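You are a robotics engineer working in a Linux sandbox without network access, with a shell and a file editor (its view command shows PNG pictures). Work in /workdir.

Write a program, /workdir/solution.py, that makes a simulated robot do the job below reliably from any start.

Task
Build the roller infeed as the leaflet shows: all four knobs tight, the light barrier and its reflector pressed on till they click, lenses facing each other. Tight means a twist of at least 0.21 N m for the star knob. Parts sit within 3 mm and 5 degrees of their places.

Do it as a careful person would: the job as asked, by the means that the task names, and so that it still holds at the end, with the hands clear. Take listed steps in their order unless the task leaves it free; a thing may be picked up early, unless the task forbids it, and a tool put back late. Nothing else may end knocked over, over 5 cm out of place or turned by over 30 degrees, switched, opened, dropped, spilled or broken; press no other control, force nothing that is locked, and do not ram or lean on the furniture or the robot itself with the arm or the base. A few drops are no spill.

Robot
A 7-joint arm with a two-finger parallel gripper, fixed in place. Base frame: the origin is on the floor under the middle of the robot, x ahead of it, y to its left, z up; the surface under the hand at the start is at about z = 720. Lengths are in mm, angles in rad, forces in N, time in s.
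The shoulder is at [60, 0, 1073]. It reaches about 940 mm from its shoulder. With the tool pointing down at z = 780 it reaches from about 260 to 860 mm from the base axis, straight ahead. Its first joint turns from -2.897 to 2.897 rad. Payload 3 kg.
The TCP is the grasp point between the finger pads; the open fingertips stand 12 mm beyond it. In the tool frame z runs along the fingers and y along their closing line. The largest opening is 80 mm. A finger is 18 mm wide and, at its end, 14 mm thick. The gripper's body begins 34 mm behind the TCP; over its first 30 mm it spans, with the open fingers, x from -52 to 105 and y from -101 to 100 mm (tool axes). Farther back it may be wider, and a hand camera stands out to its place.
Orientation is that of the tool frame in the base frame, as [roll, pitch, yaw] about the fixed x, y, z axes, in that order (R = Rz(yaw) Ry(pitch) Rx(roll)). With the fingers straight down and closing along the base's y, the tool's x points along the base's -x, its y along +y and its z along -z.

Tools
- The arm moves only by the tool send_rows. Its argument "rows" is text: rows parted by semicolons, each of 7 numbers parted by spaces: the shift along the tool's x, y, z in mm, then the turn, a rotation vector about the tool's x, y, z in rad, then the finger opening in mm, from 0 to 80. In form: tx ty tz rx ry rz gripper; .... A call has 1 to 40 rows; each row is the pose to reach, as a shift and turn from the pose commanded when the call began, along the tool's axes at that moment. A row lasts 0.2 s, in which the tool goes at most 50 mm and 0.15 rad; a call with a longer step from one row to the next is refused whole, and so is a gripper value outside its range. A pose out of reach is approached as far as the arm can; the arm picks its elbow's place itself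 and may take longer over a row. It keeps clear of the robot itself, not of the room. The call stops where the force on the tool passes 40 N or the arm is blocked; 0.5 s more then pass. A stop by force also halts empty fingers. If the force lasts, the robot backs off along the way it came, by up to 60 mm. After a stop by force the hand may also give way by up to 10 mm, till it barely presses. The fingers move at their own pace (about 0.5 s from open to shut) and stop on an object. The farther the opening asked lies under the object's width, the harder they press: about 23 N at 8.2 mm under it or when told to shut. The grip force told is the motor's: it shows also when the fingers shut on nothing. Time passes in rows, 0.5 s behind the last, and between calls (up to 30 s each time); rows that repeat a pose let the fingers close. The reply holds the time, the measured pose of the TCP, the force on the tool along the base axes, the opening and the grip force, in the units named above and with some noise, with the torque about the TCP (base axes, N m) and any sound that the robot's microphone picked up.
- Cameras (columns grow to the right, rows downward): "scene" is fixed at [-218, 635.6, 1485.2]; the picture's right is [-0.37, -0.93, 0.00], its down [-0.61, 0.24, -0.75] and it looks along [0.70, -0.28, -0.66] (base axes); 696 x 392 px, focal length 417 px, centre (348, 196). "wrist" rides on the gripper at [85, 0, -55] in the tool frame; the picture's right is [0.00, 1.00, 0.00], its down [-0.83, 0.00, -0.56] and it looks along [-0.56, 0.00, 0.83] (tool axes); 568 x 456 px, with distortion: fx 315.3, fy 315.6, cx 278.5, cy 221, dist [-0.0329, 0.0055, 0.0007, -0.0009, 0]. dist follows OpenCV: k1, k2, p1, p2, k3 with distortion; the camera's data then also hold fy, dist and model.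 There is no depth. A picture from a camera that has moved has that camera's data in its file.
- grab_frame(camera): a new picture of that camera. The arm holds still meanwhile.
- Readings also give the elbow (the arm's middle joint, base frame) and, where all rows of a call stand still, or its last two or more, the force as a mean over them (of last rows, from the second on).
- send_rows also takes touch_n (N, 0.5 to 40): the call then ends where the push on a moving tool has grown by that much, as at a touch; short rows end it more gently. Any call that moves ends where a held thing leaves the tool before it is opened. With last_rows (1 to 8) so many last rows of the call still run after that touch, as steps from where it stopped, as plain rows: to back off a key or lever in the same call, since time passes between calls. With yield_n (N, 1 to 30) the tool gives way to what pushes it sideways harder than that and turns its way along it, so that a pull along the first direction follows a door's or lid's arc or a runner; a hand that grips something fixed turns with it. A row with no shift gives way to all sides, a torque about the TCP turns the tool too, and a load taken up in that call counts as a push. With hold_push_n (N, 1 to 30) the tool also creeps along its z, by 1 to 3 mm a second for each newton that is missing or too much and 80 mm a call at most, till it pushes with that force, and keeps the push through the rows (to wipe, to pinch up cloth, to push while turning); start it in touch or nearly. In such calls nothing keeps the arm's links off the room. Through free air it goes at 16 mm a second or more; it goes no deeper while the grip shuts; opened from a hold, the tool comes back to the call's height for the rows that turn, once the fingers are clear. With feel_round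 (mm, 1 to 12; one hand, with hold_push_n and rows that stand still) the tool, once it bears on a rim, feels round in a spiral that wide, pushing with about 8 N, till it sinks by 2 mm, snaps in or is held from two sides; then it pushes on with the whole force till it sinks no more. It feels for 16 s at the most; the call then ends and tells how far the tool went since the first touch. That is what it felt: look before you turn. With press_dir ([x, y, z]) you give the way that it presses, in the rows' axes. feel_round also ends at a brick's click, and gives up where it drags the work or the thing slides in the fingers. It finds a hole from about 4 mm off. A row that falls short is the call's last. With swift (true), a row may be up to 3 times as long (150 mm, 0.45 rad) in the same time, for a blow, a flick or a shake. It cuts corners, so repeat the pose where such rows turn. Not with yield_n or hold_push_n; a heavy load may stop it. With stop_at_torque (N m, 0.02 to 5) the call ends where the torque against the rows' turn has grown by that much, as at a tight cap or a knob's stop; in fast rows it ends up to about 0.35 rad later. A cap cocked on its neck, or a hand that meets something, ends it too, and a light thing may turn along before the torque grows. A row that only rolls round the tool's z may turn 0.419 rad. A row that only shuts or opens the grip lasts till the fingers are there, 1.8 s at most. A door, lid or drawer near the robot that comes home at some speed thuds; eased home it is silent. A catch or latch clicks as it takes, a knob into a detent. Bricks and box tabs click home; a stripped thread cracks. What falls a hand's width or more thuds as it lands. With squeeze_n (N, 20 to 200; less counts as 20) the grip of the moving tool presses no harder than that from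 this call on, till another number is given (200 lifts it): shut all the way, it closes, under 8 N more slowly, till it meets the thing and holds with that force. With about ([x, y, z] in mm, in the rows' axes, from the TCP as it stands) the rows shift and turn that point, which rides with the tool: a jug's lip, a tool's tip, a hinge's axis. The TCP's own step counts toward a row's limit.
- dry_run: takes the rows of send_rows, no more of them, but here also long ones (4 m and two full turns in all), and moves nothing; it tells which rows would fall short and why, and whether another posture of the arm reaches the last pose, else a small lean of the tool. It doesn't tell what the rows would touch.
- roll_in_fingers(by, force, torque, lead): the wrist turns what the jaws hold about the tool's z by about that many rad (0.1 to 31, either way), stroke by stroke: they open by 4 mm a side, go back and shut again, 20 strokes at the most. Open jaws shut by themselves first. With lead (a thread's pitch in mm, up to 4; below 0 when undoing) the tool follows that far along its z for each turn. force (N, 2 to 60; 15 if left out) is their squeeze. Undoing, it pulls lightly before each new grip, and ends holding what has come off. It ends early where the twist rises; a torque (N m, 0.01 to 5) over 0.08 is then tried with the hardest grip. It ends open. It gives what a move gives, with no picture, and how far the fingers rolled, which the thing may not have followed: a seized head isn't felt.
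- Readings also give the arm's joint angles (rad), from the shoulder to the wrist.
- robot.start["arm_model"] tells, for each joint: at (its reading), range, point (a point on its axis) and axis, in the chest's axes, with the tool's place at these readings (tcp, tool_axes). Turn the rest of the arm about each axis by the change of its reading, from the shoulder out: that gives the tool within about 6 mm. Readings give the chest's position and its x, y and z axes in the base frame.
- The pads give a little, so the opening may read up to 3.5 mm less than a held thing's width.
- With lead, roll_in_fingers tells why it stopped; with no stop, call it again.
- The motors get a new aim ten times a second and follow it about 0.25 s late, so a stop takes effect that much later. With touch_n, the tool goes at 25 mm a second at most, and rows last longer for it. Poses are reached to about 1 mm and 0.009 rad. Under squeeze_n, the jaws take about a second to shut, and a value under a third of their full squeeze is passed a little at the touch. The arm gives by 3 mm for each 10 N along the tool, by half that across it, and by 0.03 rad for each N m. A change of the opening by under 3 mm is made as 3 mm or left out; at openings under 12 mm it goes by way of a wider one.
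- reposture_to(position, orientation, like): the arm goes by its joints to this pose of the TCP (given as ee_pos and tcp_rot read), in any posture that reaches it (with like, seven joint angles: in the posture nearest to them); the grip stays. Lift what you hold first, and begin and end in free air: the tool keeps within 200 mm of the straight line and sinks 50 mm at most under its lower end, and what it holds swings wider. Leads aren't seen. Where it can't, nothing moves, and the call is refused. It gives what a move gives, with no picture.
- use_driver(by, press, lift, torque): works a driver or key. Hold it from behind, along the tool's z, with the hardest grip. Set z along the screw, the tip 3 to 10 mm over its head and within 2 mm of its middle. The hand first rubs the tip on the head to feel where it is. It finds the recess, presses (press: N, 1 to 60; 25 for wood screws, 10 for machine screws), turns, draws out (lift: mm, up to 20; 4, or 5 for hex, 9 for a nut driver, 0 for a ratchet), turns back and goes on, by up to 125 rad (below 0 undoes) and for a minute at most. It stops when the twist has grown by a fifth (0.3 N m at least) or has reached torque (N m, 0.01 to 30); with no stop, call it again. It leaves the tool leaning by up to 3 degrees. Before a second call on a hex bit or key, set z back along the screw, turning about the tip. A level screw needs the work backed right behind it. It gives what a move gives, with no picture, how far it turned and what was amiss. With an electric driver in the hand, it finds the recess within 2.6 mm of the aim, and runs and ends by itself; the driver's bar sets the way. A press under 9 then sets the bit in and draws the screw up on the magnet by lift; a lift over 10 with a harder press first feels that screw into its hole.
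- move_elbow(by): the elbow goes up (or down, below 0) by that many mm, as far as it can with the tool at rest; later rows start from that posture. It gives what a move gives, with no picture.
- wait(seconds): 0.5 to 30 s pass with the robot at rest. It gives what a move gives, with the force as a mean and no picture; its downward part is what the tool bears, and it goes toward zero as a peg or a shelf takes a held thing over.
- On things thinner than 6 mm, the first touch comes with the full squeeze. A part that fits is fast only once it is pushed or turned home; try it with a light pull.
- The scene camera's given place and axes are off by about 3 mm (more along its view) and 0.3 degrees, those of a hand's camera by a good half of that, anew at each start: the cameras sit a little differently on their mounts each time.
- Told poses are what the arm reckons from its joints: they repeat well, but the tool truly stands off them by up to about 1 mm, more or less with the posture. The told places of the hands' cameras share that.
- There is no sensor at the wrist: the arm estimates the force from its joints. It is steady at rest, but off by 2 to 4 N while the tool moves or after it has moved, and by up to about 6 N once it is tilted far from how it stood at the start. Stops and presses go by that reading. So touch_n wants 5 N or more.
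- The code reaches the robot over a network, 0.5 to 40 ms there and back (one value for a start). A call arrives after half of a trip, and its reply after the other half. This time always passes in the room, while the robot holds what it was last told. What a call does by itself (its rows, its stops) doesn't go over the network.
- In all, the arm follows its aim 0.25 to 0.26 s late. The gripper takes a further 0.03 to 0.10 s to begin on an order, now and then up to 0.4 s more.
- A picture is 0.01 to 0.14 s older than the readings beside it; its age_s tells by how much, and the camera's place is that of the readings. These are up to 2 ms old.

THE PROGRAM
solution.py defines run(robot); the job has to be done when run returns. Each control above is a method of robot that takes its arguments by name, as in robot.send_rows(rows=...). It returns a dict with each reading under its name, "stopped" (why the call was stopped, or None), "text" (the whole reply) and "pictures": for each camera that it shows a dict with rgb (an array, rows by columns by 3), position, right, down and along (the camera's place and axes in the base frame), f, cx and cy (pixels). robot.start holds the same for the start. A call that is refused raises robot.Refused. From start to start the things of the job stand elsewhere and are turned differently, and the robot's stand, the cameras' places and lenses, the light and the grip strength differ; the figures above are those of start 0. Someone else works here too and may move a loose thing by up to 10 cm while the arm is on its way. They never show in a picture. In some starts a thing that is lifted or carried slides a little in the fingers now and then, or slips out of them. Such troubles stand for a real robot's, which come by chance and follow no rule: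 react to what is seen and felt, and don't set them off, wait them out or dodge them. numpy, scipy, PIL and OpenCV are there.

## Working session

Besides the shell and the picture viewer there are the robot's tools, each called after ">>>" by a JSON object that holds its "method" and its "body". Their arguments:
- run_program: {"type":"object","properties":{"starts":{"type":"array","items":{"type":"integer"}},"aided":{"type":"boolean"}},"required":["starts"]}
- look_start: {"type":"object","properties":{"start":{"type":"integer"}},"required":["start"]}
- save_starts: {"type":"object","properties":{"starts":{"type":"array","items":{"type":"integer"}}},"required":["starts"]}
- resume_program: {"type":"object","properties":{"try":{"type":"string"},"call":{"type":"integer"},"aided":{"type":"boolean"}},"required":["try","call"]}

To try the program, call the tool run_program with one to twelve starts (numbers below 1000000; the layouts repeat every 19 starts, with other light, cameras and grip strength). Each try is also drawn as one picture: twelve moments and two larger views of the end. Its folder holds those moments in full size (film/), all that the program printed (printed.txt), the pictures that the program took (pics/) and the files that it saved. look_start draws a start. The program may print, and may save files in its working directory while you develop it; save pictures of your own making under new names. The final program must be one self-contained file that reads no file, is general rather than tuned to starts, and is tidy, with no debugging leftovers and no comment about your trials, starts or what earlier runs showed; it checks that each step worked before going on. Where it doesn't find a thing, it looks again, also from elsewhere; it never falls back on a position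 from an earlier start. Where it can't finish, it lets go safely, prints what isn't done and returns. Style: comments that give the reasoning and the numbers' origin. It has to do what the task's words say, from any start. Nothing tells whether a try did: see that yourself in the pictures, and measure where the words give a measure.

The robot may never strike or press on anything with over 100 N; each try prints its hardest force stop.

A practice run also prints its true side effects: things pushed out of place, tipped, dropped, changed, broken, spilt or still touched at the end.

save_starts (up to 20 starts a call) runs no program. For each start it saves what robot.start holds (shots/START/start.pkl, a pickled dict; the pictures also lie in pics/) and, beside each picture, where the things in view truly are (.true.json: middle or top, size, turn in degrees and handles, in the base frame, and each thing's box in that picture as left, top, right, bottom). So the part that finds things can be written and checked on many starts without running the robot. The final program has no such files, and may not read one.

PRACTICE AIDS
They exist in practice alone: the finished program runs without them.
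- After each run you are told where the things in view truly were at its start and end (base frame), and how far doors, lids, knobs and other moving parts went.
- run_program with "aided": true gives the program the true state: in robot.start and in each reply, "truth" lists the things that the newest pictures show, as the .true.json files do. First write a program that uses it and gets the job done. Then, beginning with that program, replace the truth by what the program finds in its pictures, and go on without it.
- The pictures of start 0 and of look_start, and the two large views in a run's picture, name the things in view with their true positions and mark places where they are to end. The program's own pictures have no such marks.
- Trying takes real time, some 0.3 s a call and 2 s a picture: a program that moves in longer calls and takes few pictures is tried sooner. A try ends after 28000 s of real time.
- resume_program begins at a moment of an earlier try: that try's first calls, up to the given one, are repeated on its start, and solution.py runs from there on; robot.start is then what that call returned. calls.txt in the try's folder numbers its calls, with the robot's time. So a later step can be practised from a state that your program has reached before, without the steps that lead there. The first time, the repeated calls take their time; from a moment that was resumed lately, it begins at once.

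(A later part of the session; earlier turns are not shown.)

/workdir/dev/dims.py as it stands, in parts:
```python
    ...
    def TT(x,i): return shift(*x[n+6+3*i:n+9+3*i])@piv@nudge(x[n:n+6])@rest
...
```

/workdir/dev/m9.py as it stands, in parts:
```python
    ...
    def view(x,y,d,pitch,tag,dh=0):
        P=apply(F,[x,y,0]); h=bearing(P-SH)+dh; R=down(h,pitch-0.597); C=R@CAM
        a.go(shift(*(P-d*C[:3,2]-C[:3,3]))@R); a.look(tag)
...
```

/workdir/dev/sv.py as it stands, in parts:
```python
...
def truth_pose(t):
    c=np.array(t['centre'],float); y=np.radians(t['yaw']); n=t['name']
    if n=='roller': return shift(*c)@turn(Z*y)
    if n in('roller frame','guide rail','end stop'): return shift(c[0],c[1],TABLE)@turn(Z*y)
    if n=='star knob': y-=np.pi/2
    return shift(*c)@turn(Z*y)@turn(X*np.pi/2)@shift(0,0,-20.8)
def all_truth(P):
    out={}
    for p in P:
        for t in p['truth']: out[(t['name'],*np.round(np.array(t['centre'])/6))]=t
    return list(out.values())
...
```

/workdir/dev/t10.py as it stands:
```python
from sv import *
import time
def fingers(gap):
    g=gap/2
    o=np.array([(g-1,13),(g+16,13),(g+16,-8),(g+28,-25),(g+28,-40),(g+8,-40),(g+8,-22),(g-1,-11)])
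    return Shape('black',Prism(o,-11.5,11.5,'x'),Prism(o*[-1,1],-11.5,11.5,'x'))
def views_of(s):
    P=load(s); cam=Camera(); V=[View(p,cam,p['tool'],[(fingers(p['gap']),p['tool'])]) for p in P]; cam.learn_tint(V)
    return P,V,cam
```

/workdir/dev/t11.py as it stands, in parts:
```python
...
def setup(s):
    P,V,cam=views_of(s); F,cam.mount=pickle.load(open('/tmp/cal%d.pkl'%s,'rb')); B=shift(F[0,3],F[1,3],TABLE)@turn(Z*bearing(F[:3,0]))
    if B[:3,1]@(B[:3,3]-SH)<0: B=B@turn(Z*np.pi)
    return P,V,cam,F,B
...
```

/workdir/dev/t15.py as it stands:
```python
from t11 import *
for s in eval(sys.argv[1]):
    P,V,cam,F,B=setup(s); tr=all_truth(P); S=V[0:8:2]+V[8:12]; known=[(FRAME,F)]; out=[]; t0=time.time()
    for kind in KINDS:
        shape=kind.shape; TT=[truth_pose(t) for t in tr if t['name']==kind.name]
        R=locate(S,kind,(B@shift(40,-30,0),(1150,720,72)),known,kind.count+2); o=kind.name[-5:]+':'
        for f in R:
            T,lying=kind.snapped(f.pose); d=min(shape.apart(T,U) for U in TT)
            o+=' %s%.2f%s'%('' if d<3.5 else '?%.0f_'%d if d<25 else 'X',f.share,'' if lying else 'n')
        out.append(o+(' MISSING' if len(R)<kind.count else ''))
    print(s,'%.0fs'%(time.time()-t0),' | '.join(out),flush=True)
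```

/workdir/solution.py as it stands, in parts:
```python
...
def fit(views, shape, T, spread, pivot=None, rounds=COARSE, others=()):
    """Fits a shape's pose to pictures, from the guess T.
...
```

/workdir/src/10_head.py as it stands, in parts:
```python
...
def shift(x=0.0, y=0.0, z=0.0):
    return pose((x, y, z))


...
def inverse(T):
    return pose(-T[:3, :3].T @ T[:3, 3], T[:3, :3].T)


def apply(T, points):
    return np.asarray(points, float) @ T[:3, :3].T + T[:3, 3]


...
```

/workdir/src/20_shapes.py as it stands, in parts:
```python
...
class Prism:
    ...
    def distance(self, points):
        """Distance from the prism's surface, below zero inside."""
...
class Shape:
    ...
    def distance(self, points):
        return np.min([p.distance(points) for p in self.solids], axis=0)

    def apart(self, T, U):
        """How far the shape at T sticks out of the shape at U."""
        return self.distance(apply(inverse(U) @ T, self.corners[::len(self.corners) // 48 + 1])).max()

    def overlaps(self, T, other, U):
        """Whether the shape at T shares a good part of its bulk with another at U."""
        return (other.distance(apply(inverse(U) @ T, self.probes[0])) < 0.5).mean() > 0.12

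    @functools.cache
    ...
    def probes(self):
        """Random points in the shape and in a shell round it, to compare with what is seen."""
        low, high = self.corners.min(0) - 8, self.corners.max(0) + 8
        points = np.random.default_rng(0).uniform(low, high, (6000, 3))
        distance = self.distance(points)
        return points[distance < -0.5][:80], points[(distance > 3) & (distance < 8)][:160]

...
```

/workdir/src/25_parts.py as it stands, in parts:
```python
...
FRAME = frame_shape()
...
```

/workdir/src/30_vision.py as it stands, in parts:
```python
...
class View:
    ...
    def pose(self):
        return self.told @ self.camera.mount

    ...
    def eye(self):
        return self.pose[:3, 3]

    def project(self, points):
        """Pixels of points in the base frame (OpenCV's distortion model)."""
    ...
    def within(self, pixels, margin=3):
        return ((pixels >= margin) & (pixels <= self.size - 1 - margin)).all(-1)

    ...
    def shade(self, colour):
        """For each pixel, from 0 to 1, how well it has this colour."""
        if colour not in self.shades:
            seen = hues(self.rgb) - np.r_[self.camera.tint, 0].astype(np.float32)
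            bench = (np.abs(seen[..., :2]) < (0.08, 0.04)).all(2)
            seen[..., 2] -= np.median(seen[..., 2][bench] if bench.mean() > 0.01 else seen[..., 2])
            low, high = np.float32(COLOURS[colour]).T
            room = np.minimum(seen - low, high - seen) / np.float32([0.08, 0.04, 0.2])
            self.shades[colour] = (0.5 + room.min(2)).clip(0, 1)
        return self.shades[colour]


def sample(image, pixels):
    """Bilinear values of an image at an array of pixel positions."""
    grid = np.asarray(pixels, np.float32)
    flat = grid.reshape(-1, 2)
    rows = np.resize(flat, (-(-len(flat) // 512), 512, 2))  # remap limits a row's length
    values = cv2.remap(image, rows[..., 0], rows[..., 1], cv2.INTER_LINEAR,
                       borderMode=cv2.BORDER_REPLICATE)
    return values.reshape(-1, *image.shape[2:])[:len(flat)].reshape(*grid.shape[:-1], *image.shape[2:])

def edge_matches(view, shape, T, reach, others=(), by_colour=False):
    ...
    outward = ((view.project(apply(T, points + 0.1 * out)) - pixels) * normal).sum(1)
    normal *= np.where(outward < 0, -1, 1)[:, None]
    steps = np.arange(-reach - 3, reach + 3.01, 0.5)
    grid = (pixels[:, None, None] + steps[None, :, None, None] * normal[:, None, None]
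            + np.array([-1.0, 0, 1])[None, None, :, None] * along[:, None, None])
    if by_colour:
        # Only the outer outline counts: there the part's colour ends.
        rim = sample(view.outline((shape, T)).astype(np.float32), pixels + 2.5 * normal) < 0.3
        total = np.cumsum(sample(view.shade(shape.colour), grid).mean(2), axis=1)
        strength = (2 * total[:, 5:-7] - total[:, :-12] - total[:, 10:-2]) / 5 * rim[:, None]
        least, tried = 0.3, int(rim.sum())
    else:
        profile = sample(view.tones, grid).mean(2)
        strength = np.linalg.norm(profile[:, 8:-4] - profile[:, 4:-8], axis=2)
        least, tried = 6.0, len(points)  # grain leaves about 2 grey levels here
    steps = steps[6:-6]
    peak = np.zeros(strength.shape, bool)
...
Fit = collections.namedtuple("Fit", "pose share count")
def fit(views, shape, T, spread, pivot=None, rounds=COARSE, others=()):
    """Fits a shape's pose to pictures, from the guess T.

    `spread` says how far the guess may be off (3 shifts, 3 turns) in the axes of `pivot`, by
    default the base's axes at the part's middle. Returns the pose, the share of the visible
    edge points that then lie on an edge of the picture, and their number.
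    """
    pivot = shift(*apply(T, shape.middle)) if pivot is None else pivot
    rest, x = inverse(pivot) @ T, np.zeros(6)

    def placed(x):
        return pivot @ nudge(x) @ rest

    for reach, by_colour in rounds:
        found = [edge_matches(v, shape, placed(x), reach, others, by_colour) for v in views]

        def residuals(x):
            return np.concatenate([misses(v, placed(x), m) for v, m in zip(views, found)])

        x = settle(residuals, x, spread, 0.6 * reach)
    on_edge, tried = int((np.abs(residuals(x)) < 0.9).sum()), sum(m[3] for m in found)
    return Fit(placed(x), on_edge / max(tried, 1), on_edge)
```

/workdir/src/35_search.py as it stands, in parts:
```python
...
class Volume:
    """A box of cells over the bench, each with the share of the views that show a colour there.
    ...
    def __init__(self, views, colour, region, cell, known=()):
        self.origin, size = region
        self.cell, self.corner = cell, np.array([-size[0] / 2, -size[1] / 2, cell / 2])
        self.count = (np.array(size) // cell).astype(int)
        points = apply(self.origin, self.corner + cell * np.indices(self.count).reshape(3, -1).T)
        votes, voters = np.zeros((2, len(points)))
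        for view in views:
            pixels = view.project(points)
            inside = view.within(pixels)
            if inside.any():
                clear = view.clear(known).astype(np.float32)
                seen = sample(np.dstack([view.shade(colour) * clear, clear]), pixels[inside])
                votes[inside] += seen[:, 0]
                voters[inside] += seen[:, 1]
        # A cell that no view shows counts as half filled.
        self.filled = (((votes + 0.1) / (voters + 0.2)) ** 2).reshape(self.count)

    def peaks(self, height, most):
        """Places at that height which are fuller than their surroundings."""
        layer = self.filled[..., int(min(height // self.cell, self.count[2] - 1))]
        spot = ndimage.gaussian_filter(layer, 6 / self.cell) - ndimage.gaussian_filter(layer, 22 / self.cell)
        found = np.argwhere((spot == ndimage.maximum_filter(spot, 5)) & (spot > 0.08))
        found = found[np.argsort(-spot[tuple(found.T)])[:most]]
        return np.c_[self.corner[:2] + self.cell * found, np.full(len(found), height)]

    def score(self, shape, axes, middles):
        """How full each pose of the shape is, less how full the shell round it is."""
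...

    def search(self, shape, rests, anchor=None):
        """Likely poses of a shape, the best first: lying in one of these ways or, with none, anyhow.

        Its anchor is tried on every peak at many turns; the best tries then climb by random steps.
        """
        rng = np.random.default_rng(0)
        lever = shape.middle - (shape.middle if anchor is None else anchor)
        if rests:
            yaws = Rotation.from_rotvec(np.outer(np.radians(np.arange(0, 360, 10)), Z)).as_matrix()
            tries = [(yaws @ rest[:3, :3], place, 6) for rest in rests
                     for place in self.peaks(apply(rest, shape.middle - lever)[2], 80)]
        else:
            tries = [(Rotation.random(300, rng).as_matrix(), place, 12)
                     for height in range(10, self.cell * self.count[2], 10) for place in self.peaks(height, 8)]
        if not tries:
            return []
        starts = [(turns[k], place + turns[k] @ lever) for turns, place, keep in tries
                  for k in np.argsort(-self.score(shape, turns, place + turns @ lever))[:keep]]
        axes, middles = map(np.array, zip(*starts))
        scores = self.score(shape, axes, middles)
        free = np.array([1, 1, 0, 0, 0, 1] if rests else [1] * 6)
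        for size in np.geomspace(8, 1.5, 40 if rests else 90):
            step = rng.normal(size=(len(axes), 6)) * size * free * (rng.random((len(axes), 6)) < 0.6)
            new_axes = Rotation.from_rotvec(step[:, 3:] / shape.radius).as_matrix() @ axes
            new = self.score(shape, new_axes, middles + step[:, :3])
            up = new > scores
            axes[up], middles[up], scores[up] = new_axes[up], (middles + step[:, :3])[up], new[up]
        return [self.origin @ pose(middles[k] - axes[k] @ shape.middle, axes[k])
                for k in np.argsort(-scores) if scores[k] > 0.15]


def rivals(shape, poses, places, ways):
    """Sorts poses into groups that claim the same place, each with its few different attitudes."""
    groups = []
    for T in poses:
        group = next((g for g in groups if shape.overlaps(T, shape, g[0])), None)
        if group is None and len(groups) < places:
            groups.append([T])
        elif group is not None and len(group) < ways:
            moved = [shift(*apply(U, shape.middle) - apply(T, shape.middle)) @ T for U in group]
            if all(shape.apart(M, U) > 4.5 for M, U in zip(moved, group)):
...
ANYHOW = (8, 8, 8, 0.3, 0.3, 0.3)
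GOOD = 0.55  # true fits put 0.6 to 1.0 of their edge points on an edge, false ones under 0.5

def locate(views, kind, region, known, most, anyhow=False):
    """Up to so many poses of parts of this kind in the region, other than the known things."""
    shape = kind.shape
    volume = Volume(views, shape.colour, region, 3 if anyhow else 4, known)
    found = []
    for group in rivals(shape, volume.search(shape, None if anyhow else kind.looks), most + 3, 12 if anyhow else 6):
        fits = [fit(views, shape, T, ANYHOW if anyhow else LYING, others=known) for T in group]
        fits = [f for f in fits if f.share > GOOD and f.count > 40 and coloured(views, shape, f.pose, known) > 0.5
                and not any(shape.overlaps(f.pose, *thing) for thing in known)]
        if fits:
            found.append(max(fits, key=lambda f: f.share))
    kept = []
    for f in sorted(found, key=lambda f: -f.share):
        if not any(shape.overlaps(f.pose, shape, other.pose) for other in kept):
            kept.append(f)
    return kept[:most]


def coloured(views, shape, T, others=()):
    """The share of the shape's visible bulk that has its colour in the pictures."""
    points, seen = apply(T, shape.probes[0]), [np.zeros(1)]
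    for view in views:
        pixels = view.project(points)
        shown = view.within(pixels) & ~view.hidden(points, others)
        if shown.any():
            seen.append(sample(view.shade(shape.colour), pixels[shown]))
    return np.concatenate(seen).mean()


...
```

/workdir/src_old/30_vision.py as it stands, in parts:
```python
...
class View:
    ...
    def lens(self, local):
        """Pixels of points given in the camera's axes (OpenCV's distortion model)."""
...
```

```bash
cd /workdir/dev; ls ../src; cat > t16.py <<'E'
from t11 import *
for s,name in eval(sys.argv[1]):
    P,V,cam,F,B=setup(s); tr=all_truth(P); S=V[0:8:2]+V[8:12]; known=[(FRAME,F)]
    kind=NAMES[name]; shape=kind.shape; TT=[truth_pose(t) for t in tr if t['name']==name]
    t0=time.time(); vol=Volume(S,shape.colour,(B@shift(40,-30,0),(1150,720,72)),4,known); t1=time.time()
    poses=vol.search(shape,kind.looks); t2=time.time(); G=rivals(shape,poses,kind.count+5,6); t3=time.time()
    print('==',s,name,'looks',len(kind.looks),'poses',len(poses),'t %.1f %.1f %.1f'%(t1-t0,t2-t1,t3-t2))
    def sc(T):
        L=inverse(vol.origin)@T; return vol.score(shape,L[None,:3,:3],apply(L,shape.middle)[None])[0]
    for U in TT:
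        f=fit(S,shape,U,LYING,others=known); print('  truth score %.2f fit %.2f n%d col %.2f'%(sc(U),f.share,f.count,coloured(S,shape,f.pose,known)),'nearest cand %.0f'%min(shape.apart(T,U) for T in poses))
    for g in G:
        o=''
        for T in g:
            f=fit(S,shape,T,LYING,others=known); o+=' [%.2f d%.0f>%.0f q%.2f]'%(sc(T),min(shape.apart(T,U) for U in TT),min(shape.apart(f.pose,U) for U in TT),f.share)
        print('  ',o)
E
OMP_NUM_THREADS=1 python t16.py "[(21,'star knob'),(22,'end stop'),(22,'light barrier'),(22,'guide rail')]"
```

```text
10_head.py
20_shapes.py
25_parts.py
30_vision.py
35_search.py
== 21 star knob looks 4 poses 326 t 1.0 0.7 2.1
  truth score 0.58 fit 0.92 n108 col 0.97 nearest cand 10
  truth score 0.62 fit 0.86 n155 col 0.96 nearest cand 11
  truth score 0.65 fit 0.90 n122 col 0.99 nearest cand 12
  truth score 0.66 fit 0.84 n107 col 0.97 nearest cand 11
    [0.70 d12>14 q0.43] [0.68 d12>14 q0.46] [0.58 d17>13 q0.32] [0.52 d15>15 q0.42] [0.51 d15>15 q0.38] [0.49 d14>15 q0.41]
    [0.65 d12>14 q0.47] [0.52 d17>14 q0.35] [0.49 d15>16 q0.37] [0.48 d19>16 q0.34] [0.46 d18>14 q0.34] [0.46 d23>29 q0.60]
    [0.63 d13>14 q0.42] [0.59 d19>16 q0.38] [0.57 d19>16 q0.28] [0.55 d14>14 q0.36] [0.53 d12>14 q0.47] [0.48 d15>15 q0.34]
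    [0.61 d13>15 q0.39] [0.57 d16>16 q0.30] [0.56 d15>17 q0.38] [0.55 d16>17 q0.36] [0.54 d14>17 q0.36] [0.51 d10>13 q0.40]
    [0.45 d244>250 q0.26] [0.43 d238>246 q0.35] [0.34 d242>247 q0.14] [0.30 d260>263 q0.29] [0.30 d256>259 q0.23] [0.25 d246>256 q0.20]
    [0.44 d327>324 q0.23] [0.41 d322>317 q0.27] [0.36 d330>328 q0.24] [0.35 d343>336 q0.09] [0.34 d342>321 q0.11] [0.33 d327>326 q0.17]
    [0.37 d198>194 q0.26] [0.26 d200>192 q0.17] [0.25 d203>204 q0.21] [0.23 d208>196 q0.22] [0.23 d204>206 q0.16] [0.22 d202>209 q0.21]
    [0.35 d208>207 q0.04] [0.30 d209>211 q0.14] [0.26 d233>234 q0.11] [0.25 d227>228 q0.12]
    [0.31 d190>190 q0.02] [0.21 d184>184 q0.02] [0.20 d183>183 q0.00] [0.19 d188>188 q0.10]
== 22 end stop looks 3 poses 36 t 1.2 0.3 0.0
  truth score 0.45 fit 0.81 n443 col 1.00 nearest cand 28
    [0.45 d67>65 q0.33] [0.42 d69>65 q0.34] [0.41 d68>65 q0.34] [0.39 d69>60 q0.20] [0.33 d73>80 q0.20] [0.29 d72>66 q0.13]
    [0.44 d49>52 q0.19] [0.43 d67>48 q0.32] [0.42 d49>52 q0.30] [0.37 d49>49 q0.30] [0.34 d54>58 q0.22] [0.33 d46>49 q0.15]
    [0.38 d71>65 q0.27] [0.38 d70>73 q0.28] [0.36 d69>63 q0.27] [0.23 d61>91 q0.17]
== 22 light barrier looks 3 poses 148 t 1.0 0.3 0.1
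  truth score 0.29 fit 0.80 n101 col 0.57 nearest cand 10
    [0.60 d12>14 q0.32] [0.58 d10>7 q0.52] [0.56 d12>8 q0.41] [0.52 d23>23 q0.36] [0.49 d22>22 q0.43] [0.49 d14>10 q0.44]
    [0.58 d825>826 q0.43] [0.50 d814>811 q0.49] [0.50 d807>815 q0.53] [0.48 d814>815 q0.53] [0.48 d816>826 q0.45] [0.45 d804>811 q0.45]
    [0.56 d835>831 q0.38] [0.54 d827>831 q0.39] [0.52 d845>848 q0.32] [0.51 d847>850 q0.25] [0.51 d843>849 q0.23] [0.49 d840>833 q0.27]
    [0.52 d933>939 q0.23] [0.42 d928>943 q0.21] [0.39 d932>943 q0.21] [0.39 d927>929 q0.19] [0.38 d936>942 q0.17] [0.37 d928>931 q0.19]
    [0.48 d906>916 q0.21] [0.45 d910>907 q0.27] [0.40 d897>891 q0.25]
    [0.39 d870>874 q0.26]
== 22 guide rail looks 2 poses 104 t 1.0 0.3 0.0
  truth score 0.56 fit 0.92 n924 col 0.99 nearest cand 27
  truth score 0.56 fit 0.97 n580 col 0.99 nearest cand 3
    [0.60 d3>2 q0.97] [0.56 d25>25 q0.46] [0.46 d24>24 q0.44] [0.40 d36>43 q0.71] [0.37 d69>55 q0.64] [0.35 d28>27 q0.30]
    [0.48 d66>54 q0.65] [0.47 d61>42 q0.56] [0.46 d48>53 q0.36] [0.45 d66>56 q0.27] [0.41 d65>43 q0.56] [0.40 d61>65 q0.32]
    [0.28 d89>18 q0.30] [0.25 d89>77 q0.36] [0.23 d91>78 q0.44]
    [0.18 d166>187 q0.25] [0.17 d165>169 q0.17] [0.16 d170>187 q0.15] [0.16 d161>169 q0.18] [0.15 d160>187 q0.13]
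```

```bash
cd /workdir; python - <<'E'
s=open('src/35_search.py').read()
a=s.index('    def search('); b=s.index('LYING = ')
s=s[:a]+'''    def search(self, shape, rests, anchor=None):
        """Likely (score, pose) of a shape, the best first: lying in one of these ways or, with none, anyhow.

        Its anchor is tried on every peak at many turns. The best turn of each sector then climbs
        by steps along and about the shape's own axes.
        """
        lever = shape.middle - (shape.probes[0].mean(0) if anchor is None else anchor)
        if rests:
            yaws = Rotation.from_rotvec(np.outer(np.radians(np.arange(0, 360, 7.5)), Z)).as_matrix()
            tries = [((yaws @ rest[:3, :3]).reshape(8, -1, 3, 3), place) for rest in rests
                     for place in self.peaks(apply(rest, shape.middle - lever)[2], 40)]
        else:
            jitter = Rotation.from_rotvec(np.random.default_rng(0).uniform(-0.7, 0.7, (16, 3))).as_matrix()
            sectors = Rotation.create_group("O").as_matrix()[:, None] @ jitter
            tries = [(sectors, place) for height in range(10, self.cell * self.count[2], 12)
                     for place in self.peaks(height, 5)]
        if not tries:
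            return []
        axes, middles = [], []
        for sectors, place in tries:
            turns = sectors.reshape(-1, 3, 3)
            scores = self.score(shape, turns, place + turns @ lever).reshape(len(sectors), -1)
            axes += list(sectors[np.arange(len(sectors)), scores.argmax(1)])
            middles += [place] * len(sectors)
        axes = np.array(axes)
        middles = middles + axes @ lever
        scores = self.score(shape, axes, middles)
        for size in (14, 10, 7, 5, 3.5, 2.5, 1.5):
            for move in np.r_[np.eye(6), -np.eye(6)] * size:
                shifts, turns = axes @ move[:3], axes @ move[3:] / shape.radius
                if rests:
                    shifts, turns = shifts * (X + Y), turns * Z
                k = np.flatnonzero(np.linalg.norm(shifts + turns * shape.radius, axis=1) > size / 2)
                if len(k):
                    tried = Rotation.from_rotvec(turns[k]).as_matrix() @ axes[k], middles[k] + shifts[k]
                    new = self.score(shape, *tried)
                    up = new > scores[k]
                    axes[k[up]], middles[k[up]], scores[k[up]] = tried[0][up], tried[1][up], new[up]
            keep = np.argsort(-scores)[:max(len(scores) * 2 // 3, 250)]
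            axes, middles, scores = axes[keep], middles[keep], scores[keep]
        return [(score, self.origin @ pose(middle - turned @ shape.middle, turned))
                for score, turned, middle in zip(scores, axes, middles) if score > 0.15]


def rivals(shape, scored, places, ways):
    """Sorts poses into groups that claim the same place, each with its few different attitudes."""
    groups, tops = [], []
    for score, T in scored:
        k = next((k for k, group in enumerate(groups) if shape.overlaps(T, shape, group[0])), None)
        if k is None and len(groups) < places:
            groups.append([T])
            tops.append(score)
        elif k is not None and len(groups[k]) < ways and score > 0.65 * tops[k]:
            moved = [shift(*apply(U, shape.middle) - apply(T, shape.middle)) @ T for U in groups[k]]
            if all(shape.apart(M, U) > 4.5 for M, U in zip(moved, groups[k])):
                groups[k].append(T)
    return groups


'''+s[b:]
s=s.replace("np.dstack([view.shade(colour) * clear, clear])","np.dstack([view.solid(colour) * clear, clear])")
s=s.replace("seen.append(sample(view.shade(shape.colour), pixels[shown]))","seen.append(sample(view.solid(shape.colour), pixels[shown]))")
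s=s.replace('''            found.append(max(fits, key=lambda f: f.share))
''','''            found.append(max(fits, key=lambda f: f.share))
        if sum(f.share > SURE for f in distinct(shape, found)) >= most:
            break
''')
a=s.index('    kept = []\n    for f in sorted(found'); b=s.index('def coloured')
s=s[:a]+'''    return distinct(shape, found)[:most]


def distinct(shape, fits):
    """The fits, the best first, without those that overlap a better one."""
    kept = []
    for f in sorted(fits, key=lambda f: -f.share):
        if not any(shape.overlaps(f.pose, shape, other.pose) for other in kept):
            kept.append(f)
    return kept


'''+s[b:]
s=s.replace("GOOD = 0.55  # true fits put 0.6 to 1.0 of their edge points on an edge, false ones under 0.5","# True fits put 0.7 to 1.0 of their edge points on an edge; look-alikes reach about 0.6.\nGOOD, SURE = 0.55, 0.7")
open('src/35_search.py','w').write(s)
s=open('src/30_vision.py').read()
s=s.replace('''        return self.shades[colour]
''','''        return self.shades[colour]

    def solid(self, colour):
        """Like shade, but a sensor's housing is taken as a whole, with its lens."""
        shade = self.shade(colour)
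        if colour in ("red", "blue"):
            shade = shade.copy()
            for rim in cv2.findContours(np.uint8(shade > 0.5), cv2.RETR_EXTERNAL, cv2.CHAIN_APPROX_SIMPLE)[0]:
                cv2.fillConvexPoly(shade, cv2.convexHull(rim), 1)
        return shade
''')
s=s.replace("np.cumsum(sample(view.shade(shape.colour), grid)","np.cumsum(sample(view.solid(shape.colour), grid)")
s=s.replace('''    rest, x = inverse(pivot) @ T, np.zeros(6)
''','''    rest, x = inverse(pivot) @ T, np.zeros(6)
    views = [v for v in views if v.within(v.project(apply(T, shape.probes[1]))).any()]
    if not views:
        return Fit(T, 0.0, 0)
''')
open('src/30_vision.py','w').write(s)
s=open('src/20_shapes.py').read()
s=s.replace('''        return (other.distance(apply(inverse(U) @ T, self.probes[0])) < 0.5).mean() > 0.12
''','''        points = apply(inverse(U) @ T, self.probes[0])
        near = ((points > other.corners.min(0) - 1) & (points < other.corners.max(0) + 1)).all(1)
        return near.mean() > 0.12 and (other.distance(points[near]) < 0.5).sum() > 0.12 * len(points)
''')
open('src/20_shapes.py','w').write(s)
E
cd dev; export OMP_NUM_THREADS=1; python t15.py 'range(20,30)' > /tmp/a.txt & OMP_NUM_THREADS=1 python t15.py 'range(30,39)' > /tmp/b.txt; wait; cat /tmp/a.txt /tmp/b.txt
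```

```text
20 26s oller: ?4_0.78 0.77 ?6_0.77 ?6_0.73 ?6_0.71 ?6_0.70 X0.60 |  stop: 0.82 |  rail: 0.97 ?4_0.71 |  knob: 0.86 0.80 0.80 ?7_0.59 | ector: 0.93 | rrier: 0.91
21 25s oller: 0.84 0.84 0.82 0.81 ?5_0.80 0.80 X0.56 |  stop: 0.91 |  rail: 0.98 0.86 |  knob: 0.92 0.90 0.86 0.84 | ector: 0.97 | rrier: 0.94
22 28s oller: 0.77 ?6_0.77 ?6_0.76 ?6_0.75 ?7_0.75 ?6_0.74 |  stop: 0.83 |  rail: 0.97 0.92 |  knob: 0.88 ?7_0.70 ?7_0.61 ?7_0.60 | ector: 0.86 | rrier: 0.81
23 26s oller: 0.84 0.81 ?6_0.81 ?6_0.81 0.80 0.78 X0.56 |  stop: 0.93 |  rail: 0.93 0.91 |  knob: 0.89 0.88 0.87 ?7_0.63 | ector: 0.96 | rrier: 0.96
24 27s oller: 0.83 0.80 0.78 0.77 0.71 ?5_0.69 |  stop: MISSING |  rail: 0.97 0.92 |  knob: 0.87 0.86 0.82 ?7_0.71 | ector: 0.90 | rrier: 0.89
25 27s oller: 0.80 0.80 0.79 0.76 0.76 ?6_0.69 X0.57 |  stop: MISSING |  rail: 0.97 X0.71 |  knob: 0.97 0.90 0.84 ?7_0.72 | ector: 0.94 | rrier: 0.97
26 27s oller: 0.86 0.83 0.82 ?6_0.80 0.80 ?6_0.78 X0.58 X0.55 |  stop: 0.85 |  rail: 0.93 0.92 |  knob: 0.92 0.89 0.88 0.84 | ector: 0.76 | rrier: 0.96 X0.56
27 23s oller: ?6_0.81 0.81 ?5_0.80 0.80 0.79 0.79 X0.58 |  stop: 0.93 |  rail: 0.97 0.90 |  knob: 0.90 0.85 0.84 0.82 | ector: 0.90 | rrier: 0.92
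28 26s oller: 0.83 ?6_0.79 ?6_0.79 ?6_0.77 ?7_0.75 ?6_0.75 |  stop: 0.85 |  rail: 0.97 0.92 |  knob: 0.86 0.83 0.79 ?7_0.66 | ector: 0.88 | rrier: 0.90
29 27s oller: ?6_0.82 0.81 0.80 0.78 ?6_0.76 0.76 X0.57 |  stop: 0.83 |  rail: 0.99 0.93 |  knob: 0.90 0.87 0.84 ?7_0.67 | ector: 0.94 | rrier: 0.81 X0.66
30 28s oller: 0.82 0.82 0.77 ?6_0.76 ?7_0.76 ?6_0.73 |  stop: 0.93 |  rail: 0.99 0.97 |  knob: 0.88 0.87 0.84 0.83 | ector: 0.88 | rrier: 0.92
31 25s oller: 0.81 ?6_0.81 0.80 0.79 0.77 ?6_0.69 |  stop: 0.85 |  rail: 0.92 X0.60n |  knob: 0.88 0.82 0.78 0.77 | ector: 0.93 | rrier: 0.87
32 28s oller: 0.84 0.83 0.80 0.79 0.78 0.70 X0.65 X0.63 |  stop: 0.84 |  rail: 0.96 0.86 |  knob: 0.90 0.89 0.85 0.81 | ector: 0.93 | rrier: 0.83
33 29s oller: 0.80 0.79 0.79 0.77 0.77 ?6_0.70 |  stop: MISSING |  rail: 0.90 X0.70 |  knob: 0.87 0.86 ?7_0.67 ?7_0.67 | ector: 0.87 | rrier: 0.87 X0.56
34 26s oller: 0.80 0.80 0.79 0.78 ?6_0.77 0.75 X0.57 |  stop: 0.96 |  rail: 0.94 X0.73 |  knob: 0.94 0.85 0.84 ?7_0.67 | ector: 0.88 | rrier: 0.93
35 26s oller: ?7_0.82 ?4_0.79 ?7_0.77 ?4_0.77 ?7_0.76 0.75 |  stop: 0.83 |  rail: 0.94 0.87 |  knob: 0.88 0.81 ?7_0.62 MISSING | ector: 0.81 | rrier: 0.89
36 24s oller: 0.87 ?6_0.77 0.76 ?6_0.76 ?6_0.74 ?6_0.71 X0.59 |  stop: 0.80 |  rail: 0.94 0.71n |  knob: 0.95 0.87 0.85 0.80 | ector: 0.83 | rrier: 0.91
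37 28s oller: 0.85 0.79 0.77 ?6_0.76 ?6_0.72 ?7_0.72 |  stop: MISSING |  rail: 0.90 0.86 |  knob: 0.91 0.88 0.78 0.77 | ector: 0.82 | rrier: 0.83
38 28s oller: ?7_0.77 ?6_0.77 ?7_0.76 0.72 0.72 0.69 |  stop: 0.85 |  rail: 0.95 X0.65 |  knob: 0.85 0.85 0.83 0.78 | ector: 0.91 | rrier: 0.92
```

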